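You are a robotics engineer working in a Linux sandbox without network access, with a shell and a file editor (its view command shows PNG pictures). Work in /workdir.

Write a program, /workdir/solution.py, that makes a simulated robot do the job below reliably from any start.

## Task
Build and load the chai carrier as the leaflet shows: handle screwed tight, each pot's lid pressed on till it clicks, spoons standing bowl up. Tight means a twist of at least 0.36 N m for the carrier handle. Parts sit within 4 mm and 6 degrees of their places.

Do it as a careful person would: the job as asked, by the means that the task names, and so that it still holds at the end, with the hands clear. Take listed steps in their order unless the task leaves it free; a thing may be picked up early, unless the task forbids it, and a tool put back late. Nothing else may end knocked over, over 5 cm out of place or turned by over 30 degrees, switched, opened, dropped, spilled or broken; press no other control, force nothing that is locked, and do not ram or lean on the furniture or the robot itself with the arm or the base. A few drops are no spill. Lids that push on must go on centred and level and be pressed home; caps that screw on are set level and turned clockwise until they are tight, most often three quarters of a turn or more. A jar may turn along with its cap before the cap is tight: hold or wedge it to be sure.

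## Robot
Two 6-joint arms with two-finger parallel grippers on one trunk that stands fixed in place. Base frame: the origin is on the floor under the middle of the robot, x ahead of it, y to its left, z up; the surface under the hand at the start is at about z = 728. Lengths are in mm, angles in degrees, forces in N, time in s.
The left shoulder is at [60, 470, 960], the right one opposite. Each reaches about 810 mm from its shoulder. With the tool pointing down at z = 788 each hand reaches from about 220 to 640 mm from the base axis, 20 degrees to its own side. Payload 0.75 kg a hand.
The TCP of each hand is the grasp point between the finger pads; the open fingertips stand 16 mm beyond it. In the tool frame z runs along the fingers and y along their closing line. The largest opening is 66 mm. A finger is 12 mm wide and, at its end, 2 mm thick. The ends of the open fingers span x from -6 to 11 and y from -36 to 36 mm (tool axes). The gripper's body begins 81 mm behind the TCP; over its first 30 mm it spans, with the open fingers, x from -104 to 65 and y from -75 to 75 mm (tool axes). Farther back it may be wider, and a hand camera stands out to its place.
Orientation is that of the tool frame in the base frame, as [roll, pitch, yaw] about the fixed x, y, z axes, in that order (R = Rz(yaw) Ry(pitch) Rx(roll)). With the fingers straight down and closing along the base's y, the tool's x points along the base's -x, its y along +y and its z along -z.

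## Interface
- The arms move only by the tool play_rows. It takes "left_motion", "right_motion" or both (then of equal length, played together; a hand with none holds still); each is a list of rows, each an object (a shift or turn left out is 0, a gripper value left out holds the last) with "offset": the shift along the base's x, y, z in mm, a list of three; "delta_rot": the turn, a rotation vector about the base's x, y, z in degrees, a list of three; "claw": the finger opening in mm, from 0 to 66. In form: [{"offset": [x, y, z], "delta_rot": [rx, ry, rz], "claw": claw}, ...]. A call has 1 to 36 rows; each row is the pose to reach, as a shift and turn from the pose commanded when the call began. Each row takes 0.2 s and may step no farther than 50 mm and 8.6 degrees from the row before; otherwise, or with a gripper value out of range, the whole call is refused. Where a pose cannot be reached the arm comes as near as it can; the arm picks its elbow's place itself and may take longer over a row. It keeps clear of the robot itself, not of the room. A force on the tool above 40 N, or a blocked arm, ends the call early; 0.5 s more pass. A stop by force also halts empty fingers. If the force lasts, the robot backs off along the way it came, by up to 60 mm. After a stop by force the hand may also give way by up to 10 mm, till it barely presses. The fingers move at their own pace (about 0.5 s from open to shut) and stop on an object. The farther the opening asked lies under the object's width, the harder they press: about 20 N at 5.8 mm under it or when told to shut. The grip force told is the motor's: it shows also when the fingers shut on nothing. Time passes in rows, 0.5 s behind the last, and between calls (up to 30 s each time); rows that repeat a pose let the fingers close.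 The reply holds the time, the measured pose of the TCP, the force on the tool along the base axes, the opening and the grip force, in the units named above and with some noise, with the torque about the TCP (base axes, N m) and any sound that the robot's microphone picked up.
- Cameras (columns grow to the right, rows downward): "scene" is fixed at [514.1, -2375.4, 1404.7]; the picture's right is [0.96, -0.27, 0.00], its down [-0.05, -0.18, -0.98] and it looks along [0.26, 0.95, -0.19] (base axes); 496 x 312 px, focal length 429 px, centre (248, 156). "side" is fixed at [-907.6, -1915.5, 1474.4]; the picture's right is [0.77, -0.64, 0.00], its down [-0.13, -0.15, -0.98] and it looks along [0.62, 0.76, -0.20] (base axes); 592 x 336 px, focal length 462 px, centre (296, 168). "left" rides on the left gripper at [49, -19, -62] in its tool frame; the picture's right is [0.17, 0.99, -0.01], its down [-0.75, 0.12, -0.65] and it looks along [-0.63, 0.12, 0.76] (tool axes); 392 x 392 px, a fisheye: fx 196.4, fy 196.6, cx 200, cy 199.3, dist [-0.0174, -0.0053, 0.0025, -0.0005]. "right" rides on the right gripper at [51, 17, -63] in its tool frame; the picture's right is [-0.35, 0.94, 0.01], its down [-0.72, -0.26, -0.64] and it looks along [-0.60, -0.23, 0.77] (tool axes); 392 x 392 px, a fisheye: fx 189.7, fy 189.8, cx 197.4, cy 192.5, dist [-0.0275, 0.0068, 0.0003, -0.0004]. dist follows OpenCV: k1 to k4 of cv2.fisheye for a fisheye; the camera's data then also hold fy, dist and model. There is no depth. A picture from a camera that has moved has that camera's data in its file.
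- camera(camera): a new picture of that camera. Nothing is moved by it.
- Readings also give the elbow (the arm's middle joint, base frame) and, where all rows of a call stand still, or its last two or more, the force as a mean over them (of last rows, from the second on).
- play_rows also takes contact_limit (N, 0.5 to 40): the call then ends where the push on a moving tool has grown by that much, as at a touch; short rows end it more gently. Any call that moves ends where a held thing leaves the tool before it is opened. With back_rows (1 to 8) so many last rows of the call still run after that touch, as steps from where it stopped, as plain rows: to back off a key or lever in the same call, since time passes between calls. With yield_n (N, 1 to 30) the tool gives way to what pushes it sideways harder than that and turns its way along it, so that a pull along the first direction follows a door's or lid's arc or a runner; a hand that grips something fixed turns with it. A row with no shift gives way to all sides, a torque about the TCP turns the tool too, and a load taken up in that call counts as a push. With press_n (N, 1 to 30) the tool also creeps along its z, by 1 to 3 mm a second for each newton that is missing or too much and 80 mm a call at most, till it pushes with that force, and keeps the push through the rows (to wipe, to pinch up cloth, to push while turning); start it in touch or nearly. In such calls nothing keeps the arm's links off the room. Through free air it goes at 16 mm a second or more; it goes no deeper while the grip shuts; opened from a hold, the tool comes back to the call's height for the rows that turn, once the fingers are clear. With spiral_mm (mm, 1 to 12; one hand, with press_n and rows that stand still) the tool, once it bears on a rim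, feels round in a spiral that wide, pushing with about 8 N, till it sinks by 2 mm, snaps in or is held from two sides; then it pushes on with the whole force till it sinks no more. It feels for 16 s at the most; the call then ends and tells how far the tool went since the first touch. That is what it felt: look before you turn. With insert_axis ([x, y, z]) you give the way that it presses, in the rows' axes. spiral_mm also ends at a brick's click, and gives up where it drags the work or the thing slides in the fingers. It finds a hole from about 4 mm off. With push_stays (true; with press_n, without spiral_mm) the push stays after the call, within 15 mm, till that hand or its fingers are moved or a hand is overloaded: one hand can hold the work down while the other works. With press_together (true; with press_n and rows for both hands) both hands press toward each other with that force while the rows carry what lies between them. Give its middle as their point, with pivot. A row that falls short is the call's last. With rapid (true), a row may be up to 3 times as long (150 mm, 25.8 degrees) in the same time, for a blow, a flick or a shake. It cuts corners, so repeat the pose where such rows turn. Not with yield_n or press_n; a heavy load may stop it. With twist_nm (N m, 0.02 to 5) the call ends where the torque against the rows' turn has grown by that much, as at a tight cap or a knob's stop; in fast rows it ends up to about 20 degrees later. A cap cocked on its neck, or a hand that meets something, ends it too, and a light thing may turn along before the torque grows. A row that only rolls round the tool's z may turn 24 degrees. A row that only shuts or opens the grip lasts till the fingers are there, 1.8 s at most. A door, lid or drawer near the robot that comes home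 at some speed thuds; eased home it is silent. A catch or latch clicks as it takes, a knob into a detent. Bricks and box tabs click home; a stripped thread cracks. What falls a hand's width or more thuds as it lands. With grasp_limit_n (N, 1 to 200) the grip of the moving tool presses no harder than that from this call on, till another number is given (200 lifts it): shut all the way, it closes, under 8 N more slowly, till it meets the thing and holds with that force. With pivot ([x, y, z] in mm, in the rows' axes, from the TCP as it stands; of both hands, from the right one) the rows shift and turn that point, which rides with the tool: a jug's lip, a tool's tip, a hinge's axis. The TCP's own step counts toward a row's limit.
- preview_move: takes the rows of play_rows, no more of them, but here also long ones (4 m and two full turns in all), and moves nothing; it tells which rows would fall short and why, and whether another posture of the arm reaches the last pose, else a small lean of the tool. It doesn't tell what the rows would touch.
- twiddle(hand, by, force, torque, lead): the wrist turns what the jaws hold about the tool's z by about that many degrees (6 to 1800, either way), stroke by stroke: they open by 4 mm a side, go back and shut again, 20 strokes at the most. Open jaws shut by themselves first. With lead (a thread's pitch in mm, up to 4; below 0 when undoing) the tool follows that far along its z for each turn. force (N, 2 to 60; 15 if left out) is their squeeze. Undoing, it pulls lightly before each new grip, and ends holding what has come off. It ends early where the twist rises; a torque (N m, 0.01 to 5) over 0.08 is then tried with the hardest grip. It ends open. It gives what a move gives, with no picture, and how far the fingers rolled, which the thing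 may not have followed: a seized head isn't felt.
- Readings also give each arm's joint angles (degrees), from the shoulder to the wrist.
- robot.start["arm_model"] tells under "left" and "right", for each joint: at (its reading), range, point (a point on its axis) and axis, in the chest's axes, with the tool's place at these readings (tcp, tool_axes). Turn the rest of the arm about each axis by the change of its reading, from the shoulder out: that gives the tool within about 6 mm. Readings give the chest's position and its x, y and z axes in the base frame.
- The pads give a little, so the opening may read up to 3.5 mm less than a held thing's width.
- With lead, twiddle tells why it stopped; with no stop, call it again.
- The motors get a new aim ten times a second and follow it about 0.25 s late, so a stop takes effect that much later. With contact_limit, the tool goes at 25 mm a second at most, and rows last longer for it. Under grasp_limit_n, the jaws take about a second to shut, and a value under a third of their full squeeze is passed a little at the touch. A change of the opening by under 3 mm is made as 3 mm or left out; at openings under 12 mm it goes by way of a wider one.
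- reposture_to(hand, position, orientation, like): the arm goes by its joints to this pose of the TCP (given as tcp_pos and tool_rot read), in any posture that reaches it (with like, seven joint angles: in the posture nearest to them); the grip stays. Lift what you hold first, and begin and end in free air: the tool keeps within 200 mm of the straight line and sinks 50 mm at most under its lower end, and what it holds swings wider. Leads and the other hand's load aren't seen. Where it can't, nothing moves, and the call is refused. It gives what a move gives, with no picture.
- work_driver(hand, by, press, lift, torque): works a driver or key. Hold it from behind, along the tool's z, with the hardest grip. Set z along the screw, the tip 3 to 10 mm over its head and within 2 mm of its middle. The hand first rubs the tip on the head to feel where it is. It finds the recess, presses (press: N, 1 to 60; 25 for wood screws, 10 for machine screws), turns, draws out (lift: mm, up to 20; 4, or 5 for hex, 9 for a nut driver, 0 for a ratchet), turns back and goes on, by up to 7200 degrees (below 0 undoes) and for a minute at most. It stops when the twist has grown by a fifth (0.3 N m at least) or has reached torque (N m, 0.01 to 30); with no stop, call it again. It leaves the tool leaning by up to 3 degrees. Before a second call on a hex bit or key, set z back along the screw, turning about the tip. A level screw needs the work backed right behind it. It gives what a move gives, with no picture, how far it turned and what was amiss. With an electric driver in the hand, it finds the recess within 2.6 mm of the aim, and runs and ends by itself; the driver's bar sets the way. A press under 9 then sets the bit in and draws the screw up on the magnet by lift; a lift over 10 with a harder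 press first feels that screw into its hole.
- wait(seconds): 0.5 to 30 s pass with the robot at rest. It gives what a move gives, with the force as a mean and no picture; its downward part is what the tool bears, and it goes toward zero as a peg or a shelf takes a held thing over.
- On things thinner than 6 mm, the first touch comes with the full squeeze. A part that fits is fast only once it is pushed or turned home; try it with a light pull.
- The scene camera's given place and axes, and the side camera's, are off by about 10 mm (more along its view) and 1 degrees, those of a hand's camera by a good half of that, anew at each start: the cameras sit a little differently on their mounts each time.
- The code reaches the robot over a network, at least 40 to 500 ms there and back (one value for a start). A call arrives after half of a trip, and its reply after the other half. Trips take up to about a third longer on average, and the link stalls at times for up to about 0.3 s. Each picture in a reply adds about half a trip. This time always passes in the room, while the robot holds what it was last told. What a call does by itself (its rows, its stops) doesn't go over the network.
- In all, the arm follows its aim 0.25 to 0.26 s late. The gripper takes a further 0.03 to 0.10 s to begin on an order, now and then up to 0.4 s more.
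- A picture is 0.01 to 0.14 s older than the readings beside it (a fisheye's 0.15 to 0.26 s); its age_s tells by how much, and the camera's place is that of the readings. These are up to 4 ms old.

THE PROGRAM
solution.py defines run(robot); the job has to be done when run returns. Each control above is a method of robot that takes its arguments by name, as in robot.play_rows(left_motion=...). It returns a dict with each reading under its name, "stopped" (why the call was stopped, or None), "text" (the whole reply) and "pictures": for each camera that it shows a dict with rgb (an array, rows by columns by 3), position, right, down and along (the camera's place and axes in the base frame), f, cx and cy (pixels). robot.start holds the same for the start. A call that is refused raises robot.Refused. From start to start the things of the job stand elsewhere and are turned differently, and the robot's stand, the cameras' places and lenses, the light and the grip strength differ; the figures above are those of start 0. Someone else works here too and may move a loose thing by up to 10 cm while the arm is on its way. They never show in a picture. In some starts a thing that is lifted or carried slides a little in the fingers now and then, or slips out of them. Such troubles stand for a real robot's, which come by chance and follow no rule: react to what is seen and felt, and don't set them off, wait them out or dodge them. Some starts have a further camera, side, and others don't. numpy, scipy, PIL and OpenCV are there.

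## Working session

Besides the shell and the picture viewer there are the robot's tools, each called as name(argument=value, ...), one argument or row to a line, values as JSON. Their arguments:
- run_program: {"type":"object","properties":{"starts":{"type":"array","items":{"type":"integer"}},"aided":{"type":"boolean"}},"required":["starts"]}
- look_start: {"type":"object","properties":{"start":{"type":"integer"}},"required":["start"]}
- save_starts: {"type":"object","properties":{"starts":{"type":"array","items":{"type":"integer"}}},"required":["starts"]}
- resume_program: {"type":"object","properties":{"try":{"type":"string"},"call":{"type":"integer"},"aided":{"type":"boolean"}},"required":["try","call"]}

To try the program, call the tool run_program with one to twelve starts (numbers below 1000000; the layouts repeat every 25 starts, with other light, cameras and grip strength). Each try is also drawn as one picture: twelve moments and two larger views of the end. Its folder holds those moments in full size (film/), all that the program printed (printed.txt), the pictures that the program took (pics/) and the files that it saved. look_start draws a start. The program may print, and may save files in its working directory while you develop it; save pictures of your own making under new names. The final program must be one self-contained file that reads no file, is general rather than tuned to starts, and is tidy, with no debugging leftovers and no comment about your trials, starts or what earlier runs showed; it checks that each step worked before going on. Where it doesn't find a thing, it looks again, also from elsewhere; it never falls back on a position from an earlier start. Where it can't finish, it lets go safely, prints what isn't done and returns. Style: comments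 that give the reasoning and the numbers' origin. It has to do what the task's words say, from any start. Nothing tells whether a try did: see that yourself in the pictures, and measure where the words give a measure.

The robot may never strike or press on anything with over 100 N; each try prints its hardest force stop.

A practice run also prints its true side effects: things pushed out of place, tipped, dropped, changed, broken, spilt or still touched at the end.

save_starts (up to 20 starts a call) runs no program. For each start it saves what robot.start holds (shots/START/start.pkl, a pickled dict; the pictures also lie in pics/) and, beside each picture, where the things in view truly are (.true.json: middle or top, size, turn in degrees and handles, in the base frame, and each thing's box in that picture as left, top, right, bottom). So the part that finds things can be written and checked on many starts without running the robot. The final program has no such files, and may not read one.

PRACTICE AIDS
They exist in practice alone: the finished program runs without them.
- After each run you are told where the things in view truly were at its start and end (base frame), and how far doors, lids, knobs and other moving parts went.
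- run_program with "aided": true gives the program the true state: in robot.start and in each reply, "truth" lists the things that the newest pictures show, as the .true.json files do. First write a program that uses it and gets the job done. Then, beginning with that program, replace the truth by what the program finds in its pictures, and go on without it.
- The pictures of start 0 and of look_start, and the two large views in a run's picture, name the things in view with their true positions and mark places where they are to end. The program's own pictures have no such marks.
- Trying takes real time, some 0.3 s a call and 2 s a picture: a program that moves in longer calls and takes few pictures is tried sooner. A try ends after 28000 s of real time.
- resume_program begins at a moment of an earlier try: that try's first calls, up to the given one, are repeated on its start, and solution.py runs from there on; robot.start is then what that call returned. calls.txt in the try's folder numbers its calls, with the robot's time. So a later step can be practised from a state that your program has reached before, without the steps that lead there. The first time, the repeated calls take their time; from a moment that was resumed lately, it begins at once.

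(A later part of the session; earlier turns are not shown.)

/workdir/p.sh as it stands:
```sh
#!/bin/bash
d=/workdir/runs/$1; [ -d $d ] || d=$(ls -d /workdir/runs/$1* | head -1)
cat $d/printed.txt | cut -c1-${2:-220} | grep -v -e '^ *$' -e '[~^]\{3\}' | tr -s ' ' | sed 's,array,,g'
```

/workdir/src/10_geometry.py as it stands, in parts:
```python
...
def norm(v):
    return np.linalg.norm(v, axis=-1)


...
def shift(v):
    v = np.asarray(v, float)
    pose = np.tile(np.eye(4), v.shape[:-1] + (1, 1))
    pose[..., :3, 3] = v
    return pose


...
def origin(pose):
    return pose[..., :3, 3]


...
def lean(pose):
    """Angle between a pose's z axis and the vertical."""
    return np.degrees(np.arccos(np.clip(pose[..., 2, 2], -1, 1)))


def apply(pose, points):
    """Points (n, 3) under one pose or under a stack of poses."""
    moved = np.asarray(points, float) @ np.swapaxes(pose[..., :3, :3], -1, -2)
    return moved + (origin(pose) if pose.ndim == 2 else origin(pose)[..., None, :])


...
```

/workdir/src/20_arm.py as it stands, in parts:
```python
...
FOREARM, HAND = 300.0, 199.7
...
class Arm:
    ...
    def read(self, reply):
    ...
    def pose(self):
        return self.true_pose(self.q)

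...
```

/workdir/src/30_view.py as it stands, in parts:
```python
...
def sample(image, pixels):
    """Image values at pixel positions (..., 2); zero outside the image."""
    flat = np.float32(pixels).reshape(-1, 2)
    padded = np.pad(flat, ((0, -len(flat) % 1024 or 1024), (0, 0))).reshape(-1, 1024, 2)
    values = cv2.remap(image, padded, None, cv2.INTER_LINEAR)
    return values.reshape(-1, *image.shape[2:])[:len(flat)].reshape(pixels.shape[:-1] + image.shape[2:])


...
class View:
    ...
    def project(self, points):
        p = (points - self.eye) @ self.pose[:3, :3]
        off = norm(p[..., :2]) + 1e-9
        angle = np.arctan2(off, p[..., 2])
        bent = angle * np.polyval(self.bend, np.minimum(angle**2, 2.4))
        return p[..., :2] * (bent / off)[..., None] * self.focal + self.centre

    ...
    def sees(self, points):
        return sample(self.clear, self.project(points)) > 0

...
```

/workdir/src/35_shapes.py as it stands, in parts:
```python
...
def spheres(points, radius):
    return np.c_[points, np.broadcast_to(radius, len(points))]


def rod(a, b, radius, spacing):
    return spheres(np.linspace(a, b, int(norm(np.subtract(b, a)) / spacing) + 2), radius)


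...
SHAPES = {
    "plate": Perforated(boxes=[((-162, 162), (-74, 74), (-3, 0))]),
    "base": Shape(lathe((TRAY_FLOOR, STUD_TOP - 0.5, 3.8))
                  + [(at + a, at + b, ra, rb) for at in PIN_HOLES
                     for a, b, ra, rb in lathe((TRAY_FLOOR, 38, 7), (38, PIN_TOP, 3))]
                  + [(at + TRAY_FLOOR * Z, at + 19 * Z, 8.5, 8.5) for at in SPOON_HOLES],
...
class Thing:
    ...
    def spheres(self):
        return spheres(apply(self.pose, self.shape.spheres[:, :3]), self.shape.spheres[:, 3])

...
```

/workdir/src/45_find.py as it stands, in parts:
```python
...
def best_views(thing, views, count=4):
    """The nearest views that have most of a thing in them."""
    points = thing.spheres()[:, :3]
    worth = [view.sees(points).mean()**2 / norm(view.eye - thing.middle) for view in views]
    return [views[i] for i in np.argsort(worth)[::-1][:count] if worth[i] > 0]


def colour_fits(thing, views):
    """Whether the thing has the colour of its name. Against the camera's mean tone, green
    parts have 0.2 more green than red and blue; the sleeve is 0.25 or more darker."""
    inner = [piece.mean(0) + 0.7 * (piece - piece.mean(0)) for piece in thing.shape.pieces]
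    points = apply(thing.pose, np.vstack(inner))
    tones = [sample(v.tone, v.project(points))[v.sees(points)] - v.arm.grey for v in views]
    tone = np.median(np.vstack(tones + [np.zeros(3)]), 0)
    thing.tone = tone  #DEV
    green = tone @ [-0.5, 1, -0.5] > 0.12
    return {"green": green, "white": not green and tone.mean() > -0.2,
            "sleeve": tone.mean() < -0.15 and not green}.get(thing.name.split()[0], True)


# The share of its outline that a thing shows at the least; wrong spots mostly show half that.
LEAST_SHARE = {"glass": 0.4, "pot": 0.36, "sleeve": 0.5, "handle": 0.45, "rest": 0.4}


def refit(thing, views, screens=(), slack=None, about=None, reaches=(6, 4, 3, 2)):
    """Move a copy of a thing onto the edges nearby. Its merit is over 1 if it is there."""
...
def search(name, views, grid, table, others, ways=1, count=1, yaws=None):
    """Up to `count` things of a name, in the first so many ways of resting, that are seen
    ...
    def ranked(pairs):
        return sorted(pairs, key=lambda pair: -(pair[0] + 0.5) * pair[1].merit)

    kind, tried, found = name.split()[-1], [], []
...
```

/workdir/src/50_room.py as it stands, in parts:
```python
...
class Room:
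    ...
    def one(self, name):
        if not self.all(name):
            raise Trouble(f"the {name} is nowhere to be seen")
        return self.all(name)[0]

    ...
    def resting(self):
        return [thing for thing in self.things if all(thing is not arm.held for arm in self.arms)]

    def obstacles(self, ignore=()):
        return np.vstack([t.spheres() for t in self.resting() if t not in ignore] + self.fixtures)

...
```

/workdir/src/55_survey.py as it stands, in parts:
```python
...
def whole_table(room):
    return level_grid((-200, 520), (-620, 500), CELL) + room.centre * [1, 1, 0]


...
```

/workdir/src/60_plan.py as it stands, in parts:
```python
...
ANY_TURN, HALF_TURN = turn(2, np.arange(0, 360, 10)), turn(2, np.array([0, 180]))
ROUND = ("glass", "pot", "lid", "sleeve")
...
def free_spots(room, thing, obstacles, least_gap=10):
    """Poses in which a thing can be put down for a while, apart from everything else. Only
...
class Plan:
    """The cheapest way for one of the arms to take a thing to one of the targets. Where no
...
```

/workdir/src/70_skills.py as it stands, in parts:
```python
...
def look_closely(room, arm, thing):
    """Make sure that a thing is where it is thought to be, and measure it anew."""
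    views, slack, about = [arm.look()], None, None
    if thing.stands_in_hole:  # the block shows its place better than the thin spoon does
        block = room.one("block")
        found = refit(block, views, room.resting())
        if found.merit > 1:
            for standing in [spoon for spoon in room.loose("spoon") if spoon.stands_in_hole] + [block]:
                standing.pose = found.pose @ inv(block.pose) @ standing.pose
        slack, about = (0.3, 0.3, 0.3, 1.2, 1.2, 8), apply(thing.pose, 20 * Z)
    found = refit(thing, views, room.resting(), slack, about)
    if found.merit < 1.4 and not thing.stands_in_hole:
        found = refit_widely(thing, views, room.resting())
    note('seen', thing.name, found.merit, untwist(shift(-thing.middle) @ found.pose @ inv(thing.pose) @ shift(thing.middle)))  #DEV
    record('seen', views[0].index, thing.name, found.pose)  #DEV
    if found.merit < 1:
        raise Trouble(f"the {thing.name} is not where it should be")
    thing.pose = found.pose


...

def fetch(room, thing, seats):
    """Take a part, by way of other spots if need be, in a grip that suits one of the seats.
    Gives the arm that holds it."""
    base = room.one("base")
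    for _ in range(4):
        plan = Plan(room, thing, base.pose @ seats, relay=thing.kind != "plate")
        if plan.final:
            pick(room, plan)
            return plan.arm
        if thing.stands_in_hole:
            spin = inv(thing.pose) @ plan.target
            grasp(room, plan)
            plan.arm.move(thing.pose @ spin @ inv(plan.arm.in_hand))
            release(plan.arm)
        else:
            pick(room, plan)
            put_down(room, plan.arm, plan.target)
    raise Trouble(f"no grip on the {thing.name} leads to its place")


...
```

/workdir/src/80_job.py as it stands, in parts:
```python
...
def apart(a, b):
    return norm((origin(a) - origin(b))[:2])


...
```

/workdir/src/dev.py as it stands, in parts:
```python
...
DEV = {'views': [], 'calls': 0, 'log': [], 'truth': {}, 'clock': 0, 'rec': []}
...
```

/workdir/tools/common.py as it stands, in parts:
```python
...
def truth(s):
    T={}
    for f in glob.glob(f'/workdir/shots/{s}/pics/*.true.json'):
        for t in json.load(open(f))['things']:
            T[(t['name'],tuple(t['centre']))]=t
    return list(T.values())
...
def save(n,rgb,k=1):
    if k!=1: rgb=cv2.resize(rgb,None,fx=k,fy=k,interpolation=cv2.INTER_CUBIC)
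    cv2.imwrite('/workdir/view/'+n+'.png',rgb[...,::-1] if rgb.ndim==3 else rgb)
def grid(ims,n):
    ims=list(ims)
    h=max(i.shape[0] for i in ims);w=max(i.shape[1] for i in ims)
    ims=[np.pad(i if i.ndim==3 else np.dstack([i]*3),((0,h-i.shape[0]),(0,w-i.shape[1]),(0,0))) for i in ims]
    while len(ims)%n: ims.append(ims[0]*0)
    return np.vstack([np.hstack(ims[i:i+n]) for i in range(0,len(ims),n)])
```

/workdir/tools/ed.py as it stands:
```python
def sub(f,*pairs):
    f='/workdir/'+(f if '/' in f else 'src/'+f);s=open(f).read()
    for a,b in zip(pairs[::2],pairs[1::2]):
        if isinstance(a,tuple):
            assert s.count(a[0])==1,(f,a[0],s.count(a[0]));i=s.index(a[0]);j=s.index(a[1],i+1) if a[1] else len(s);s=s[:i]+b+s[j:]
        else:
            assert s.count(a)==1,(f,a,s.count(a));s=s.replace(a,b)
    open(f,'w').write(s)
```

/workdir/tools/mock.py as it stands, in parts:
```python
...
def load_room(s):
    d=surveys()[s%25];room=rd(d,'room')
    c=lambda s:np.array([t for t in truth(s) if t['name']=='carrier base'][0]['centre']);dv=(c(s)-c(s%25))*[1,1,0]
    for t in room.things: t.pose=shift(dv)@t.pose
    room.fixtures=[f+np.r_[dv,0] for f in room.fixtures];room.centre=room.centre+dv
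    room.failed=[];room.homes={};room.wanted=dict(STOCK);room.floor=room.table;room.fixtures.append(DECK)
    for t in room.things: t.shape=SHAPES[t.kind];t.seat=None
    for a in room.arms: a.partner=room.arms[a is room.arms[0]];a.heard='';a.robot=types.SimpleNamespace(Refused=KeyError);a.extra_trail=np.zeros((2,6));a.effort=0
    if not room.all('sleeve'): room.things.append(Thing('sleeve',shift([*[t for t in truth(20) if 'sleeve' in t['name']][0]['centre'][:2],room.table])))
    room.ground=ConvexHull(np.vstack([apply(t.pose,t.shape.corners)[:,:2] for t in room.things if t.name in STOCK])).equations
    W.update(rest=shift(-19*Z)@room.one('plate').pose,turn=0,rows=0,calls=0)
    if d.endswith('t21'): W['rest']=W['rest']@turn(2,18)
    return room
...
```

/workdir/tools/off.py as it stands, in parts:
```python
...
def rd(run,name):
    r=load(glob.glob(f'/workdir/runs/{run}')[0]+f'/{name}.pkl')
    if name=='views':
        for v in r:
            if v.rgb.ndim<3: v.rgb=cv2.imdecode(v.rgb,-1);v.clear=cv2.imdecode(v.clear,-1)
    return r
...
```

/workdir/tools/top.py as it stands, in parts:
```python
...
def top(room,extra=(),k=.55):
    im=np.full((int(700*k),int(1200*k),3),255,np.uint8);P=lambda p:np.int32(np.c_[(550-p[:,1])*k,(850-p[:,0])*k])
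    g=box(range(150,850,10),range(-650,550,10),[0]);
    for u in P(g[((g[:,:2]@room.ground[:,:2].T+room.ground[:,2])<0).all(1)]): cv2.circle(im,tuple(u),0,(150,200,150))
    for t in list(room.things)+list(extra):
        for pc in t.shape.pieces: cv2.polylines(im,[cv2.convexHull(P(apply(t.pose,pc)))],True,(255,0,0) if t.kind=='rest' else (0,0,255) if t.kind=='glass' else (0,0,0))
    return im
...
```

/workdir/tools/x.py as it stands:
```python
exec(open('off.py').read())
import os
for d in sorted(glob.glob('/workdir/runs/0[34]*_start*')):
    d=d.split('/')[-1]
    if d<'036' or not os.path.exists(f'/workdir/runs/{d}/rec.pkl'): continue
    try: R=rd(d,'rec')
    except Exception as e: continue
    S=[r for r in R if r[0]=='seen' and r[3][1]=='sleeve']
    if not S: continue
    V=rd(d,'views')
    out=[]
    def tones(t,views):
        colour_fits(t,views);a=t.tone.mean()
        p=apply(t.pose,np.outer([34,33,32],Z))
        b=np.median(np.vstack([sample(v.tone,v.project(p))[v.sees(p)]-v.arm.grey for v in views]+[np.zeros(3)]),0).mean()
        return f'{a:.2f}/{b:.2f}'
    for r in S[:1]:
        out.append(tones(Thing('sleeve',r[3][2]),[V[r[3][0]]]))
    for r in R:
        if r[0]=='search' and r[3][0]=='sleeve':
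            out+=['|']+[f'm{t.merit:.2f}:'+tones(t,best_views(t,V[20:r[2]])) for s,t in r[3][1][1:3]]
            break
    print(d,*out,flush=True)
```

```bash
cd /workdir/tools; sed -i 's/r\[3\]\[1\]\[1:3\]/r[3][1][:1]/' x.py; python3 x.py | awk '{printf "%s %s; ", $1, $4}'; cat /tmp/mock.txt; cat ../src/35_shapes.py
```

```text
037_start0 m1.62:-0.03/-0.04; 037_start2 m1.77:0.32/0.33; 037_start3 m1.72:-0.21/-0.10; 038_start0 m1.56:0.11/0.00; 038_start3 m1.51:0.27/0.28; 038_start5 m1.67:0.03/0.11; 038_start6 m1.94:0.13/0.11; 038_start9 m1.88:0.12/-0.02; 039_start10 m1.80:-0.02/0.01; 039_start13 m1.79:0.03/0.03; 039_start23 m1.78:0.06/0.13; 039_start7 m1.88:-0.17/0.04; 039_start8 m1.62:-0.08/-0.10; 040_start0 m1.56:-0.17/-0.07; 040_start12 m1.79:-0.09/-0.22; 040_start13 m1.83:0.02/-0.01; 040_start14 m1.80:-0.04/0.04; 040_start21 m1.74:-0.18/-0.13; 040_start24 m1.73:-0.11/-0.25; 040_start7 m1.88:-0.17/-0.18; 040_start8 m1.63:-0.01/0.11; 041_start0 m1.53:-0.12/-0.01; 041_start12 m1.74:-0.08/-0.16; 041_start13 m1.82:0.02/-0.07; 041_start26 m1.94:-0.06/-0.09; 041_start28 m1.69:-0.15/-0.10; 041_start38 m1.75:-0.08/-0.23; 041_start40 m1.78:-0.16/-0.09; 041_start41 m1.56:-0.16/-0.26; 045_start0 m1.58:-0.09/-0.08; 045_start12 m1.70:-0.07/-0.11; 045_start28 m1.77:-0.11/-0.08; 045_start31 m1.74:-0.07/-0.05; 045_start32 m1.80:-0.21/-0.19; 045_start35 m1.64:-0.01/-0.04; 045_start44 m1.69:-0.07/-0.24; 045_start63 m1.87:0.03/-0.12; # --------------------------------------------------------------------------------------
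# The parts. All sizes were measured in close pictures of the hand cameras.
# --------------------------------------------------------------------------------------
def spheres(points, radius):
    return np.c_[points, np.broadcast_to(radius, len(points))]


def rod(a, b, radius, spacing):
    return spheres(np.linspace(a, b, int(norm(np.subtract(b, a)) / spacing) + 2), radius)


@functools.lru_cache(maxsize=200)
def hull_faces(corners):
    return np.unique(ConvexHull(np.reshape(corners, (-1, 3))).equations.round(4), axis=0)


def faces_of(piece):
    return hull_faces(tuple(piece.ravel().tolist()))


def lathe(*sections):
    """Cones on the z axis from (bottom, top, radius) or (bottom, top, radius, top radius)."""
    return [(s[0] * Z, s[1] * Z, s[2], s[-1]) for s in sections]


class Shape:
    """A solid of cones, boxes and ovals in its own axes, with z = 0 at its foot. It gives
    its outline for the cameras, convex pieces for when it is carried, and spheres for when
    it is in the way."""

    def __init__(self, cones=(), boxes=(), ovals=(), lines=(), spacing=4.0, see_through=False):
        self.cones, self.ovals, self.spacing, self.see_through = cones, ovals, spacing, see_through
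        self.pieces, lines, balls = [], list(lines), []
        ends = [(*point, radius) for a, b, ra, rb in cones for point, radius in ((a, ra), (b, rb))]
        for a, b, ra, rb in cones:
            rims = [(frame(point, b - a, Y), radius) for point, radius in ((a, ra), (b, rb))]
            self.pieces.append(np.vstack([placed(at, ring(0, r, 14))[:, :3] for at, r in rims]))
            for at, r in rims:
                balls += [spheres(placed(at, ring(0, k * r, int(k * r * 0.7) + 3))[:, :3], 0.3) for k in (1, 0.6)]
                if not see_through and ends.count((*origin(at), r)) == 1:  # not a smooth joint
                    lines.append(placed(at, ring(0, r, int(5 * r / spacing) + 6)))
            part = np.linspace(0, 1, int(norm(b - a) / 8) + 3)[1:-1]
            balls.append(spheres(a + np.outer(part, b - a), np.minimum(
                ra + part * (rb - ra), np.minimum(part, 1 - part) * norm(b - a))))
        for xs, ys, zs in boxes:
            corners = box(xs, ys, zs)
            self.pieces.append(corners)
            lines += [edge(a, b, int(norm(b - a) / spacing / 2) + 1)
                      for i, a in enumerate(corners) for b in corners[:i] if np.sum(a != b) == 1]
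            balls.append(spheres(box(*[np.linspace(hi, lo, int((hi - lo) / spacing / 2.7) + 1)
                                       for lo, hi in (xs, ys, zs)]), 0.3))
        for centre, radii in ovals:
            self.pieces.append(centre + radii * unit(box(*[(-1, 0, 1)] * 3)))
            balls.append(spheres(self.pieces[-1], 0.5))
        self.lines, self.spheres = np.vstack(lines), np.vstack(balls)
        self.faces = [faces_of(piece) for piece in self.pieces]
        self.corners = np.vstack(self.pieces)
        self.middle = (self.corners.min(0) + self.corners.max(0)) / 2
        self.size = norm(self.corners - self.middle).max()

    def outline(self, eye):
        """The edges and contours that can be seen from a point."""
        lines = [self.lines]
        for a, b, ra, rb in self.cones:
            at = frame(a, b - a, eye - a)
            away, _, height = apply(inv(at), eye)
            facing = (ra + (rb - ra) * height / norm(b - a)) / away
            if abs(facing) < 0.95:
                for out in heading(np.degrees(np.arccos(facing)) * np.array([1, -1])) @ at[:3, :3].T:
                    lines.append(edge(a + ra * out, b + rb * out, int(norm(b - a) / self.spacing) + 2))
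        for centre, radii in self.ovals:
            circle = placed(frame(0 * Z, (eye - centre) / radii, X + Y + Z), ring(0, 1, 30))
            lines.append(np.c_[centre + circle[:, :3] * radii, unit(circle[:, 3:6] * radii), circle[:, 6]])
        lines = np.vstack(lines)
        return lines[~self.hides(lines[:, :3] + 0.3 * unit(eye - lines[:, :3]), eye, -0.1)]

    def hides(self, points, eye, margin):
        """Which of the points lie behind this solid, grown by a margin."""
        hidden = np.zeros(len(points), bool)
        for faces in [] if self.see_through else self.faces:
            near = points @ faces[:, :3].T + faces[:, 3] - margin
            fall = near - (faces[:, :3] @ eye + faces[:, 3] - margin) + 1e-9
            enters = np.where(fall > 0, near / fall, 0).max(1).clip(0)
            hidden |= enters < np.where(fall < 0, near / fall, 1).min(1).clip(max=1)
        return hidden


# The ring plate and the base have x along their length; the plate has z = 0 on its top.
BIG_HOLES = box((-128, -50, 50, 128), (40, -40), [0])
PIN_HOLES = box((-89, 89), [0], [0])
SPOON_HOLES = box([0], (58, -58), [0])
HOLE_RADIUS = 25.7
PLATE_OUTLINE = np.vstack([ring(c, HOLE_RADIUS, 28) for c in BIG_HOLES]
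                          + [ring(c, 3.9, 8) for c in (*PIN_HOLES, 0 * Z)]
                          + [ring(c, 3.4, 8) for c in SPOON_HOLES] + [rectangle(162.2, 74.2, 0)])
# Heights above the table: the plate's top on its wooden rest, and the parts of the carrier.
PLATE_REST, TRAY_FLOOR, PLATE_SEAT, PIN_TOP, STUD_TOP = 19.0, 4.0, 41.0, 48.0, 56.0
LEANING = turn(0, -20)  # a leaflet
BAR_HEIGHT = 132.5  # the axis of the handle's wooden bar above its socket's mouth


class Perforated(Shape):
    """The ring plate: thin, and things show through its holes."""

    def outline(self, eye):
        away = norm(PLATE_OUTLINE[:, :3] - eye)
        return PLATE_OUTLINE[away < max(10 * eye[2], away.min() + 15)]  # seen edge on, its holes would fit any line

    def hides(self, points, eye, margin):
        crossing = points + (eye - points) * (points[:, 2:] / (points[:, 2:] - eye[2] + 1e-9))
        return ((points[:, 2] * eye[2] < -np.abs(eye[2])) & np.all(np.abs(crossing) < [163, 75, 1], 1)
                & (cdist(crossing, BIG_HOLES).min(1) > HOLE_RADIUS - margin))


SHAPES = {
    "plate": Perforated(boxes=[((-162, 162), (-74, 74), (-3, 0))]),
    "base": Shape(lathe((TRAY_FLOOR, STUD_TOP - 0.5, 3.8))
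                  + [(at + a, at + b, ra, rb) for at in PIN_HOLES
                     for a, b, ra, rb in lathe((TRAY_FLOOR, 38, 7), (38, PIN_TOP, 3))]
                  + [(at + TRAY_FLOOR * Z, at + 19 * Z, 8.5, 8.5) for at in SPOON_HOLES],
                  boxes=[((-165, 165), (-77, 77), (0, 10))]),
    "sleeve": Shape(lathe((0, 34, 11)), lines=[ring(34 * Z, 4.6, 10)], spacing=3),
    "handle": Shape(lathe((0, 20, 12.3), (20, 26, 12.2, 4.5), (26, BAR_HEIGHT - 8, 4.5))
                    + [(x0 * X + BAR_HEIGHT * Z, x1 * X + BAR_HEIGHT * Z, r0, r1)
                       for x0, x1, r0, r1 in ((-40, -14, 7, 9.3), (-14, 14, 9.3, 9.3), (14, 40, 9.3, 7))]),
    "glass": Shape(lathe((0, 85, 21, 28.5)), spacing=9, see_through=True,
                   lines=[ring(85 * Z, 27.7, 44, RIDGE), ring(7 * Z, 20, 16, RIDGE), ring(1 * Z, 20, 20, RIDGE)]),
    "pot": Shape(lathe((0, 70, 24.9)), lines=[ring(70 * Z, 22.9, 30)]),
    "lid": Shape(lathe((0, 11, 28), (11, 22, 6), (22, 27, 8))),
    "spoon": Shape(lathe((0, 86, 2.7)), ovals=[(102 * Z, np.array([12, 3.5, 18]))],
                   lines=[ring(0, 2.7, 40)]),  # its tip is small, but counts much
    # Not parts of the carrier: the plate's rest, and the block that the spoons stand in.
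    "rest": Shape(boxes=[((-95, -83), (-69, 69), (0, 16)), ((83, 95), (-69, 69), (0, 16)),
                         ((-84, 84), (-6, 6), (0, 6))]),
    "block": Shape(boxes=[((-40, 40), (-22, 22), (6, 36)), ((-100, 40), (-30, 30), (0, 6))], spacing=3),
    # Only in the way: the tiffin's bowls, and the leaflets, which lean back over their feet.
    "bowl": Shape(lathe((0, 52, 50)), spacing=6),
    "leaflet": Shape(boxes=[((-206, 206), (0, 3), (0, 300))], spacing=9,
                     lines=[placed(inv(LEANING), edge([x, 0, 1], [x, 150, 1], 16)) for x in (-207, 207)]),
}
SHAPES["leaflet"].spheres[:, 3] = 12  # its place is found only roughly
BLOCK_HOLES = box((-22, 22), [0], [6])


class Thing:
    """A part with its pose on the table; while an arm holds it, that arm knows the pose."""

    def __init__(self, name, pose):
        self.name, self.kind = name, name.split()[-1]
        self.shape, self.pose = SHAPES[self.kind], pose
        self.seat = None  # once it is fitted: its pose in the axes of the base

    @property
    def middle(self):
        return apply(self.pose, self.shape.middle)

    @property
    def stands_in_hole(self):
        return self.kind == "spoon" and lean(self.pose) < 20

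    def spheres(self):
        return spheres(apply(self.pose, self.shape.spheres[:, :3]), self.shape.spheres[:, 3])

    def takes_up(self, point, margin):
        """Whether it stands on that spot of the table."""
        local = apply(inv(self.pose), np.r_[point[:2], self.middle[2]])
        if self.kind == "base":
            local[2] = TRAY_FLOOR
        return any(np.all(faces[:, :3] @ local + faces[:, 3] < margin) for faces in self.shape.faces)

    def hides(self, points, eye):
        """Which points it hides from the eye."""
        rays = unit(points - eye)
        if norm(np.cross(rays, self.middle - eye)).min() > self.shape.size:
            return np.zeros(len(points), bool)
        return self.shape.hides(apply(inv(self.pose), points), apply(inv(self.pose), eye), 1.0)
```

```bash
cd /workdir/tools; python3 - <<'E'
s=open('x.py').read()
s=s.replace("for s,t in r[3][1][:1]]","for t in [rd(d,'ck_0')[1].one('sleeve')]]")
open('x.py','w').write(s)
E
python3 x.py | awk '{printf "%s %s; ", $1, $4}'; cat /tmp/mock.txt; cat par.sh
```

```text
037_start0 m1.62:-0.30/-0.82; 037_start2 m1.77:-0.31/-0.99; 037_start3 m1.72:-0.48/-0.88; 038_start0 m1.56:-0.28/-0.86; 038_start3 m1.51:-0.49/-0.92; 038_start5 m1.67:-0.31/-0.88; 038_start6 m1.94:-0.39/-0.98; 038_start9 m1.88:-0.35/-1.08; 039_start10 m1.80:-0.34/-1.00; 039_start13 m1.79:-0.30/-0.96; 039_start23 m1.78:-0.25/-1.02; 039_start7 m1.88:-0.44/-1.05; 039_start8 m1.62:-0.46/-1.01; 040_start0 m1.56:-0.30/-0.88; 040_start12 m1.79:-0.38/-0.95; 040_start13 m1.83:-0.39/-0.97; 040_start14 m1.80:-0.46/-0.98; 040_start21 m1.74:-0.40/-0.89; 040_start24 m1.73:-0.29/-0.19; 040_start7 m1.88:-0.40/-1.05; 040_start8 m1.63:-0.48/-1.02; 041_start0 m1.53:-0.29/-0.86; 041_start12 m1.74:-0.40/-0.94; 041_start13 m1.82:-0.31/-0.96; 041_start26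 m1.94:-0.31/-1.06; 041_start28 m1.69:-0.41/-1.00; 041_start38 m1.75:-0.40/-0.98; 041_start40 m1.78:-0.41/-0.93; 041_start41 m1.56:-0.31/-0.99; 045_start0 m1.58:-0.28/-0.81; 045_start12 m1.70:-0.42/-0.97; 045_start28 m1.77:-0.40/-1.02; 045_start31 m1.74:-0.23/-0.89; 045_start32 m1.80:-0.42/-0.89; 045_start35 m1.64:-0.35/-1.00; 045_start44 m1.69:-0.22/-0.94; 045_start63 m1.87:-0.38/-0.93; #!/bin/bash
export OMP_NUM_THREADS=1 OPENBLAS_NUM_THREADS=1
(python3 "$1" 0 "${@:2}" > /tmp/a.txt 2>/tmp/ea.txt & python3 "$1" 1 "${@:2}" > /tmp/b.txt 2>/tmp/eb.txt; wait); cat /tmp/a.txt /tmp/b.txt | sed 's/np.float..//g' | sort -s -n -k1,1; cat /tmp/ea.txt /tmp/eb.txt | grep -v '[~^]\{3\}' | tail -7
```

```bash
cd /workdir/tools; cat > x.py <<'E'
from ed import *
sub('45_find.py', ('def colour_fits(', '# The share of its outline'), '''def colour_fits(thing, views):
    """Whether the thing has the colour of its name. Against the camera's mean tone, green
    parts have 0.2 more green than red and blue; the sleeve is 0.25 darker, its bore 0.8."""
    def tone_of(local):
        points = apply(thing.pose, np.vstack(local))
        tones = [sample(v.tone, v.project(points))[v.sees(points)] - v.arm.grey for v in views]
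        return np.median(np.vstack(tones + [np.zeros(3)]), 0)

    tone = tone_of([piece.mean(0) + 0.7 * (piece - piece.mean(0)) for piece in thing.shape.pieces])
    green = tone @ [-0.5, 1, -0.5] > 0.12
    if thing.kind == "sleeve":  # its top may shine
        return not green and (tone.mean() < -0.15 or tone_of([34 * Z, 33 * Z, 32 * Z]).mean() < -0.6)
    return {"green": green, "white": not green and tone.mean() > -0.2}.get(thing.name.split()[0], True)


''',
'''        return sorted(pairs, key=lambda pair: -(pair[0] + 0.5) * pair[1].merit)
''','''        """What shows in one view only counts less: it may be anything along that line of sight."""
        return sorted(pairs, key=lambda pair: -(pair[0] + 0.5) * pair[1].merit * (3 + len(best_views(pair[1], views, 2))))
''')
E
python3 x.py
cat > x.py <<'E'
exec(open('off.py').read())
d='045_start63'
V=rd(d,'views');R=rd(d,'rec');_,room=rd(d,'ck_0')
DEV['truth']=V[37].truth
h=room.one('handle');print(len(best_views(h,V[20:38],2)),[round(v.sees(h.spheres()[:,:3]).mean(),2) for v in V[20:38]])
room.things.remove(h)
f=search('handle',V[20:38],whole_table(room),room.table,room.resting(),2)
print([(t.middle,t.merit,t.in_view) for t in f],[round(v.sees(f[0].spheres()[:,:3]).mean(),2) for v in V[20:38]])
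print(refit(room.one('sleeve'),[V[38]],room.resting()).merit)
E
python3 x.py; cat top.py; cat /tmp/a.txt /tmp/b.txt
```

```text
1 [np.float64(0.0), np.float64(0.0), np.float64(0.0), np.float64(0.0), np.float64(0.0), np.float64(0.0), np.float64(0.0), np.float64(0.0), np.float64(1.0), np.float64(0.0), np.float64(0.0), np.float64(0.0), np.float64(0.0), np.float64(0.0), np.float64(0.0), np.float64(0.0), np.float64(0.0), np.float64(0.0)]
[(array([ 227.35, -261.26,  735.16]), 1.4325249283402053, np.float64(0.6611570247933884))] [np.float64(0.0), np.float64(0.0), np.float64(0.0), np.float64(0.0), np.float64(0.0), np.float64(0.15), np.float64(0.12), np.float64(1.0), np.float64(1.0), np.float64(0.26), np.float64(0.06), np.float64(0.0), np.float64(0.0), np.float64(0.0), np.float64(0.0), np.float64(0.0), np.float64(0.5), np.float64(0.0)]
1.6507164323833627
__name__='x';exec(open('/workdir/tools/mock.py').read())
def top(room,extra=(),k=.55):
    im=np.full((int(700*k),int(1200*k),3),255,np.uint8);P=lambda p:np.int32(np.c_[(550-p[:,1])*k,(850-p[:,0])*k])
    g=box(range(150,850,10),range(-650,550,10),[0]);
    for u in P(g[((g[:,:2]@room.ground[:,:2].T+room.ground[:,2])<0).all(1)]): cv2.circle(im,tuple(u),0,(150,200,150))
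    for t in list(room.things)+list(extra):
        for pc in t.shape.pieces: cv2.polylines(im,[cv2.convexHull(P(apply(t.pose,pc)))],True,(255,0,0) if t.kind=='rest' else (0,0,255) if t.kind=='glass' else (0,0,0))
    return im
if len(sys.argv)>1:
    ims=[]
    for n in sys.argv[1].split(','):
        room=load(f'/tmp/fail{n}.pkl');im=top(room);cv2.putText(im,n,(5,20),0,.7,(0,0,0),2);ims.append(im)
    save('a',grid(ims,2))
0 cpu62 sim968 pol28/28>:4.8 gap25 pushl2.5 pushl1.0 pushl1.1 
2 cpu49 sim941 slr28/28>:4.9 har23/70:4.3 gap9 pushl2.8 pushl0.9 pushl0.9 
4 cpu67 sim945 pol35/35>:5.8 gap19 pushr1.2 pushl1.2 
1 cpu76 sim989 pol35/35>:5.4 pol7/7>:5.7 gap6 pushr1.2 pushr1.3 pushr1.3 
3 cpu60 sim949 slr14/14>:5.2 pol42/42>:5.1 gap26 pushl1.6 pushl1.5 pushl1.7 
5 cpu61 sim931 slr14/14>:4.9 rer28/28:4.4 rer28/28:4.8 rer28/28:4.3 gap20 pushl1.1 pushl1.5 
```

```bash
cd /workdir/tools; cat > x.py <<'E'
import sys
exec(open('top.py').read())
_,room=rd('039_start20','ck_0')
for t in room.things: t.shape=SHAPES[t.kind]
room.arms[1].partner,room.arms[0].partner=room.arms
s=room.one('sleeve');base=room.one('base');T=base.pose@shift(4*Z)@ANY_TURN
print(s.middle,[t for t in truth(20) if 'sleeve' in t['name']], [ [t['centre'] for t in truth(k) if 'sleeve' in t['name']] for k in (45,70,95)])
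r2=load_room(20);print(r2.one('sleeve').middle, [origin(a.shoulder) for a in r2.arms],[origin(a.shoulder) for a in room.arms])
t0=time.time();print(Plan(room,s,T,relay=True).cost,time.time()-t0)
for o in list(room.things):
    if o is not s and apart(o.pose,s.pose)<300:
        room.things.remove(o);p=Plan(room,s,T,relay=True);room.things.append(o)
        print(o.name,o.middle,p.cost,p.final,180-lean(p.grip))
save('a',grid([top(room),top(r2)],2))
E
python3 x.py
```

```text
[ 668.42 -359.42  731.14] [{'name': 'spacer sleeve', 'centre': [677.0, -355.0, 735.0], 'size': [22.0, 22.0, 34.0], 'yaw': -56.0, 'tilt': 0, 'foot_top_z': [718.0, 752.0]}] [[[677.0, -355.0, 743.0]], [[677.0, -355.0, 747.0]], [[677.0, -355.0, 735.0]]]
[ 677.   -355.    732.41] [array([ 61.82, 470.81, 959.54]), array([  57.98, -471.01,  960.46])] [array([ 61.8 , 470.79, 959.62]), array([  58.  , -470.99,  960.38])]
inf 0.16541719436645508
bowl [ 479.09 -565.    741.76] inf True 0.0
bowl [ 645.09 -567.    741.76] inf True 0.0
leaflet [819.09 -95.   856.2 ] inf True 0.0
base [ 585.55 -105.11  742.86] inf True 0.0
glass [ 605.8  -382.75  755.76] 1.3614419875532395 True 21.0
glass [ 572.1  -495.94  755.09] inf True 0.0
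block [ 413.69 -409.49  733.1 ] inf True 0.0
green lid [ 522.45 -381.67  728.13] inf True 0.0
white lid [ 654.41 -453.86  727.77] inf True 0.0
handle [ 375.02 -390.72  731.31] inf True 0.0
spoon [ 413.8  -417.5   781.28] inf True 0.0
spoon [ 413.95 -463.31  781.16] inf True 0.0
```

View /workdir/view/a.png

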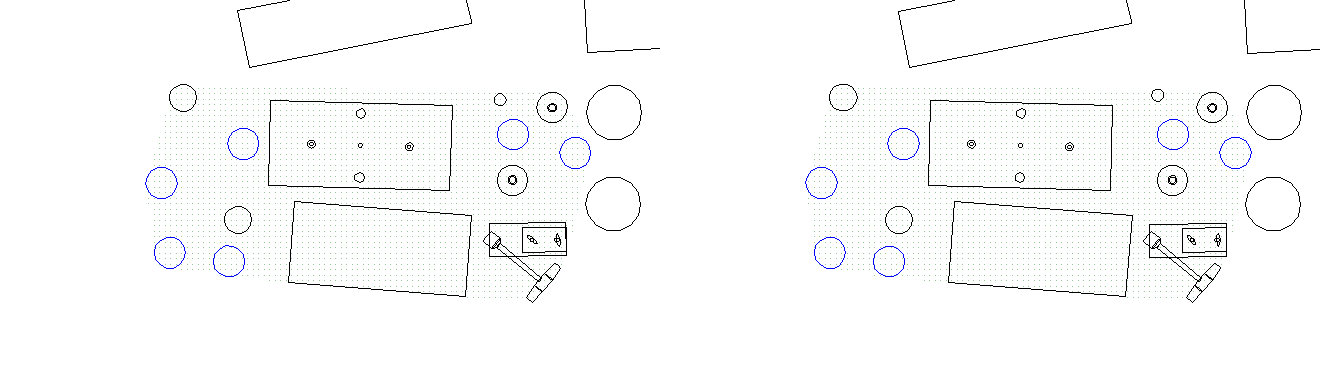

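```bash
cd /workdir/tools; cat > e.py <<'E'
from ed import *
sub('70_skills.py', ('def fetch(', '        if plan.final:'), '''def make_room(room, thing, targets):
    """A plan that moves the loose part which keeps the hands from a thing, or None."""
    others = [other for other in room.things if other.kind in ROUND and other.seat is None and other is not thing]
    for other in sorted(others, key=lambda other: norm(other.middle - thing.middle))[:4]:
        room.things.remove(other)
        freed = Plan(room, thing, targets, relay=True)
        # It goes neither into that hand's way again, nor into the way that the carrier will slide.
        taken = np.vstack([room.obstacles(), rod(thing.middle, apply(thing.pose @ freed.grip, -HAND * Z), 80, 20),
                           rod(room.centre, origin(room.one("base").pose), 180, 20)])
        room.things.append(other)
        spots = free_spots(room, other, taken) if freed.cost < np.inf else []
        if len(spots):
            plan = Plan(room, other, (spots[:, None] @ ANY_TURN[::2]).reshape(-1, 4, 4))
            if plan.cost < np.inf:
                plan.final = False
                return plan


def fetch(room, thing, seats):
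    """Take a part in a grip that suits one of the seats; if need be, by way of other spots, or
    after moving another. Gives the arm that holds it."""
    for _ in range(5):
        targets = room.one("base").pose @ seats
        plan = Plan(room, thing, targets, relay=True)
        if plan.cost == np.inf:
            plan = make_room(room, thing, targets) or plan
''',
'''        if thing.stands_in_hole:
            spin =''','''        if plan.thing.stands_in_hole:
            spin =''')
E
python3 e.py
python3 - <<'E'
s=open('mock.py').read()
s=s.replace("shift([*[t for t in truth(20) if 'sleeve' in t['name']][0]['centre'][:2],room.table])","shift([668.4,-359.4,room.table])")
open('mock.py','w').write(s)
E
OMP_NUM_THREADS=1 python3 mock.py 0 '[20]'; cat /tmp/a.txt /tmp/b.txt
```

```text
20 cpu82 sim978 glr0/0>:0.2 pol28/28>:4.5 gap22 pushr1.9 pushr1.2 pushr1.2 
0 cpu62 sim968 pol28/28>:4.8 gap25 pushl2.5 pushl1.0 pushl1.1 
2 cpu49 sim941 slr28/28>:4.9 har23/70:4.3 gap9 pushl2.8 pushl0.9 pushl0.9 
4 cpu67 sim945 pol35/35>:5.8 gap19 pushr1.2 pushl1.2 
6 cpu68 sim993 pol7/7>:5.3 pol42/42>:5.8 gap19 pushr1.5 pushr1.1 pushr1.1 
8 cpu59 sim972 har32/70:5.4 por49/49:4.5 gap30 pushl1.1 pushl1.2 pushl1.3 
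1 cpu76 sim989 pol35/35>:5.4 pol7/7>:5.7 gap6 pushr1.2 pushr1.3 pushr1.3 
3 cpu60 sim949 slr14/14>:5.2 pol42/42>:5.1 gap26 pushl1.6 pushl1.5 pushl1.7 
5 cpu61 sim931 slr14/14>:4.9 rer28/28:4.4 rer28/28:4.8 rer28/28:4.3 gap20 pushl1.1 pushl1.5 
7 cpu72 sim981 har38/63:4.7 pol0/0>:3.9 pol7/7>:3.9 gap14 pushr2.3 pushr1.2 
9 cpu88 sim997 har1/91:7.0 pol14/14>:5.5 gap20 pushl5.5 pushl1.1 pushl1.1 
```

```bash
cd /workdir; cat src/10_geometry.py src/20_arm.py; cat build.sh t.sh
```

```text
import copy
import functools

import cv2
import numpy as np
from scipy import ndimage
from scipy.linalg import block_diag
from scipy.optimize import least_squares
from scipy.spatial import ConvexHull
from scipy.spatial.distance import cdist
from scipy.spatial.transform import Rotation

# --------------------------------------------------------------------------------------
# Geometry. Poses are 4x4 matrices, lengths mm, angles degrees; all helpers broadcast.
# --------------------------------------------------------------------------------------
X, Y, Z = np.eye(3)


def norm(v):
    return np.linalg.norm(v, axis=-1)


def unit(v):
    return v / (norm(v)[..., None] + 1e-12)


def wrap(angle, period=360.0):
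    return (angle + period / 2) % period - period / 2


def bearing(v):
    """Direction of a vector seen from above."""
    return np.degrees(np.arctan2(v[..., 1], v[..., 0]))


def heading(angle):
    """Level unit vector with that bearing."""
    a = np.radians(angle)
    return np.stack([np.cos(a), np.sin(a), 0 * a], -1)


def shift(v):
    v = np.asarray(v, float)
    pose = np.tile(np.eye(4), v.shape[:-1] + (1, 1))
    pose[..., :3, 3] = v
    return pose


def turn(axis, angle):
    """Turn about the x, y or z axis (0, 1, 2)."""
    a = np.radians(angle)
    i, j = (axis + 1) % 3, (axis + 2) % 3
    pose = np.tile(np.eye(4), np.shape(a) + (1, 1))
    pose[..., i, i] = pose[..., j, j] = np.cos(a)
    pose[..., j, i] = np.sin(a)
    pose[..., i, j] = -np.sin(a)
    return pose


def twist(v):
    """Pose from six numbers: a shift and a rotation vector."""
    pose = shift(v[:3])
    pose[:3, :3] = cv2.Rodrigues(np.radians(np.asarray(v[3:], float)))[0]
    return pose


def untwist(pose):
    return np.r_[pose[:3, 3], Rotation.from_matrix(pose[:3, :3]).as_rotvec(degrees=True)]


def inv(pose):
    return np.linalg.inv(pose)


def origin(pose):
    return pose[..., :3, 3]


def axis_of(pose, index=2):
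    return pose[..., :3, index]


def lean(pose):
    """Angle between a pose's z axis and the vertical."""
    return np.degrees(np.arccos(np.clip(pose[..., 2, 2], -1, 1)))


def apply(pose, points):
    """Points (n, 3) under one pose or under a stack of poses."""
    moved = np.asarray(points, float) @ np.swapaxes(pose[..., :3, :3], -1, -2)
    return moved + (origin(pose) if pose.ndim == 2 else origin(pose)[..., None, :])


def frame(point, z_axis, x_hint):
    """Pose at a point with the given z axis and its x axis as near the hint as can be."""
    z = unit(np.asarray(z_axis, float))
    y = unit(np.cross(z, x_hint))
    pose = shift(point)
    pose[:3, :3] = np.c_[np.cross(y, z), y, z]
    return pose


def between(a, b, part):
    return a @ twist(untwist(inv(a) @ b) * part)


def aimed(point, azimuth, tilt, roll=0.0):
    """Tool pose whose fingers point `tilt` off straight down, toward `azimuth`.
    Without roll the closing line is level and the hand's camera is underneath."""
    return shift(point) @ turn(2, azimuth) @ turn(1, 180.0 - np.asarray(tilt)) @ turn(2, roll)


def slopes_of(function, values, step=0.01):
    """A function's value and its derivatives, the latter along a new last axis."""
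    nudged = [function(values + step * row) for row in np.eye(len(values))]
    here = function(values)
    return here, np.stack([(n - here) / step for n in nudged], -1)


def combos(*ranges):
    """Every combination of the ranges' values, as one flat array per range."""
    return [g.ravel().astype(float) for g in np.meshgrid(*ranges, indexing="ij")]


def box(xs, ys, zs):
    return np.c_[tuple(combos(xs, ys, zs))]


# --------------------------------------------------------------------------------------
# The arms.
# --------------------------------------------------------------------------------------
# Link sizes, read off robot.start["arm_model"]: the upper arm is cranked by 60 in 300.
UPPER_ARM = np.array([60.0, 0.0, 300.0])
FOREARM, HAND = 300.0, 199.7
# The wrist reaches 606 from the shoulder; stopping short keeps the elbow clearly bent.
WRIST_REACH = 598.0
# The model's joint ranges, less a margin where the job can spare it. The wrist always stays
# bent one way, since it has to whirl round to pass through straight.
JOINT_LOW = np.array([-150.0, -60.0, 25.0, -168.0, 9.0, -168.0])
JOINT_HIGH = np.array([150.0, 70.0, 165.0, 168.0, 122.0, 168.0])
JOINT_STIFFNESS = np.array([95, 145, 230, 70, 110, 27])  # N m per radian, from pushes on the table
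WIDE_OPEN = 66.0


class Trouble(Exception):
    """A step did not work out; the message says what was seen or felt."""


def forward(shoulder, q):
    """Tool pose for joint angles (..., 6)."""
    q = np.moveaxis(np.asarray(q), -1, 0)
    return (shoulder @ turn(2, q[0]) @ turn(1, q[1]) @ shift(UPPER_ARM) @ turn(1, q[2])
            @ shift(FOREARM * Z) @ turn(2, q[3]) @ turn(1, q[4]) @ turn(2, q[5])
            @ shift(HAND * Z))


def backward(shoulder, pose):
    """Joint angles for tool poses, elbow up, and the wrist's distance from the shoulder."""
    pose = inv(shoulder) @ pose
    wrist = origin(pose) - HAND * axis_of(pose)
    far, upper = norm(wrist), norm(UPPER_ARM)
    crank = np.arctan2(UPPER_ARM[0], UPPER_ARM[2])
    bend = np.arccos(np.clip((far**2 - upper**2 - FOREARM**2) / (2 * upper * FOREARM), -1, 1))
    rise = np.arctan2(FOREARM * np.sin(bend), upper + FOREARM * np.cos(bend))
    q0 = bearing(wrist)
    q1 = np.degrees(np.arctan2(norm(wrist[..., :2]), wrist[..., 2]) - rise - crank)
    q2 = np.degrees(bend + crank)
    m = turn(1, -q1 - q2) @ turn(2, -q0) @ pose
    q5 = np.degrees(np.arctan2(m[..., 2, 1], -m[..., 2, 0]))
    return np.stack([q0, q1, q2, bearing(axis_of(m)), lean(m), q5], -1), far


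def trails(q):
    """Reading minus command of each joint after it has moved down its scale (first row) or
    up it (second row). Measured in free air; the shoulder's share grows as it leans out."""
    out = np.sin(np.radians(q[1]))
    sag = np.array([0, 0.92 + out, 0.42, 0, 0, 0])
    friction = np.array([0.15, 0.92 + 0.52 * out, 0.38, 0.2, 0.26, 0.15])
    return np.array([sag + friction, sag - friction])


class Arm:
    """One arm: turns true poses into rows, and readings into true poses."""

    def __init__(self, robot, side):
        self.robot, self.side, self.partner = robot, side, None
        self.sign = 1 if side == "left" else -1
        start = robot.start
        self.nominal = shift(np.add(start["arm_model"][side]["point"][1], start["chest position"]))
        # What calibration corrects: the shoulder's place, the joints' zeros, the camera.
        self.shoulder, self.zeros = self.nominal, np.zeros(6)
        self.heard = ""  # the sounds during this arm's moves
        self.read(start)
        self.told_mount = inv(self.reading) @ told_pose(start["pictures"][side])
        self.mount, self.mount_firmness = self.told_mount, None
        self.extra_trail = np.zeros((2, 6))
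        self.guess_command()
        self.lens_radius = self.grey = None
        # The thing in the fingers, its pose and width there, and the pose it was taken from.
        self.held = self.in_hand = self.held_width = self.taken_from = None

    def read(self, reply):
        self.reply = reply
        self.heard += reply.get("heard") or ""
        self.reading = shift(reply[self.side + "_tcp_pos"])
        self.reading[:3, :3] = Rotation.from_euler(
            "xyz", reply[self.side + "_tool_rot"], degrees=True).as_matrix()
        self.width = reply[self.side + "_gripper_width"]
        # The told joint angles come in tenths of a degree, a millimetre at the hand.
        self.q = backward(self.nominal, self.reading)[0]

    def true_pose(self, q):
        return forward(self.shoulder, q + self.zeros)

    @property
    def pose(self):
        return self.true_pose(self.q)

    def solve(self, pose):
        """Motor angles for true poses, and whether each is within reach."""
        q, far = backward(self.shoulder, pose)
        q = q - self.zeros
        return q, (far < WRIST_REACH) & np.all((q > JOINT_LOW) & (q < JOINT_HIGH), -1)

    def outward(self, point):
        return bearing(point - origin(self.shoulder))

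    def play(self, commands, claw=None, **options):
        """Send commanded poses as rows. Tells why the robot stopped early, if it did."""
        poses = [self.command]
        for pose in commands:  # split what exceeds a row's 50 mm or 8.6 degrees
            last, step = poses[-1], untwist(inv(poses[-1]) @ pose)
            parts = int(max(norm(step[:3]) / 48, norm(step[3:]) / 8.2)) + 1
            poses += [between(last, pose, (i + 1) / parts) for i in range(parts)]
        for first in range(1, len(poses), 20):  # 20 rows turn less than half a turn
            chunk, rows = poses[first:first + 20], []
            for pose in chunk:
                rows.append({"offset": (origin(pose) - origin(self.command)).tolist(),
                             "delta_rot": untwist(pose @ inv(self.command))[3:].tolist()})
                if claw is not None:
                    rows[-1]["claw"] = float(np.clip(claw, 0, WIDE_OPEN))
            self.read(self.robot.play_rows(**{self.side + "_motion": rows}, **options))
            self.command = chunk[-1]
            short = [text for key, text in self.reply.items() if "out of reach" in key]
            for arm in (self, self.partner) if self.reply["stopped"] or short else ():
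                arm.guess_command()
            if self.held and self.width < 0.55 * self.held_width:
                raise Trouble(f"the {self.let_go().name} has slipped out of the fingers")
            if self.reply["stopped"] or short:
                return self.reply["stopped"] or short[0]
        return None

    def let_go(self):
        """Count the held thing as standing on its own from now on."""
        thing, self.held = self.held, None
        thing.pose = self.pose @ self.in_hand
        return thing

    def guess_command(self):
        """Rows count from the commanded pose, which is not told. At the start and after a
        stop of either arm it lies about where the arm stands, less its sag."""
        self.command = forward(self.nominal, self.q - trails(self.q).mean(0))
        self.command_known = False
        self.sense = np.zeros(6)  # the way each joint moved last
        self.effort = 0.0

    def fix_command(self):
        """In free air: make the commanded pose known again by naming it outright."""
        if self.command_known:
            return
        angles = Rotation.from_matrix(self.command[:3, :3]).as_euler("xyz", degrees=True)
        try:
            self.read(self.robot.reposture_to(
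                hand=self.side, position=origin(self.command).tolist(), orientation=angles.tolist(),
                like=list(self.reply[self.side + "_joint angles"])))
        except self.robot.Refused:
            return
        self.command_known = not self.reply["stopped"]

    def aim(self):
        return backward(self.nominal, self.command)[0]

    def follow(self, path, effort=0.0, **options):
        """Go along motor angles, each joint aimed ahead by what it is going to trail, and
        by `effort` more. A joint that need not move keeps its aim; nor is it turned back
        through its whole friction for a trifle."""
        at, aim, aims = self.q.copy(), self.aim() - self.effort, []
        for q in path:
            moves = np.abs(q - at + 0.03 * self.sense) > 0.07
            self.sense[moves] = np.sign(q - at)[moves]
            at[moves] = q[moves]
            aim = np.where(moves, at - np.choose(self.sense > 0, trails(q) + self.extra_trail), aim)
            aims.append(aim + effort)
        self.effort = effort
        # One more row at the end: the arm follows a quarter of a second late.
        return self.play(forward(self.nominal, aims + aims[-1:]), **options)

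    def straight(self, goal, start=None, step=25.0):
        """Motor angles along a straight line to a pose, or None where that leaves the reach."""
        path = [self.q if start is None else start]
        begin = self.true_pose(path[0])
        way = untwist(inv(begin) @ goal)
        count = int(max(norm(way[:3]) / step, norm(way[3:]) / min(step / 2, 6))) + 1
        for i in range(count):
            q, ok = self.solve(begin @ twist(way * (i + 1) / count))
            if not ok or np.abs(q - path[-1]).max() > 30:
                return None
            path.append(q)
        return path[1:]

    def move(self, goal, step=25.0, **options):
        """Straight to a pose, `step` mm to a row."""
        path = self.straight(goal, step=step)
        if path is None:
            raise Trouble(f"the {self.side} arm cannot reach {origin(goal).round()}")
        return self.follow(path, **options)

    def settle(self, goal, within=0.7, tries=5):
        """In free air: repeat a move till the readings say that the hand is there. The
        motors' aims come in steps, so each try lands anew within about 0.6 mm."""
        wanted = self.solve(goal)[0]
        for _ in range(tries):
            miss, asked = origin(self.pose) - origin(goal), wanted - self.q
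            if norm(miss[:2]) < within and abs(miss[2]) < within + 1:
                break
            self.move(goal, step=12.0)
            # Friction differs from place to place: allow for most of what was missed here.
            learnt = 0.5 * np.clip(self.q - wanted, -0.4, 0.4) * np.array([asked < -0.1, asked > 0.1])
            self.extra_trail = np.clip(self.extra_trail + learnt, -0.7, 0.7)

    def grip(self, opening, **options):
        self.play([self.command] * 2, claw=opening, **options)
        return self.width

    def strength(self):
        """How hard the empty fingers can squeeze."""
        opening = self.width
        self.grip(0, grasp_limit_n=200)
        force = self.reply[self.side + "_grip_force"]
        self.grip(opening)
        return force

    def look(self):
        return View(self, self.robot.camera(camera=self.side)["pictures"][self.side])


#!/bin/bash
# build.sh exp/file.py -> dev build ; build.sh -> final build
cd /workdir
if [ -n "$1" ]; then cat src/[0-9]*.py src/dev.py "$@" > solution.py; else cat src/[0-9]*.py | grep -v '#DEV' > solution.py; fi
python3 -c "exec(open('solution.py').read())"
#!/bin/bash
for d in $(ls -dv /workdir/runs/$1*); do echo "== $(basename $d)"; /workdir/p.sh $(basename $d) 130 | grep -e rouble -e TROUBLE -e MOVED -e "Not done" -e built -e "^real" -e Error -e While -e '^ File' -e 'tight route' -e 'robot says' | grep -v "'snap'" | head -${2:-14}; done
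```

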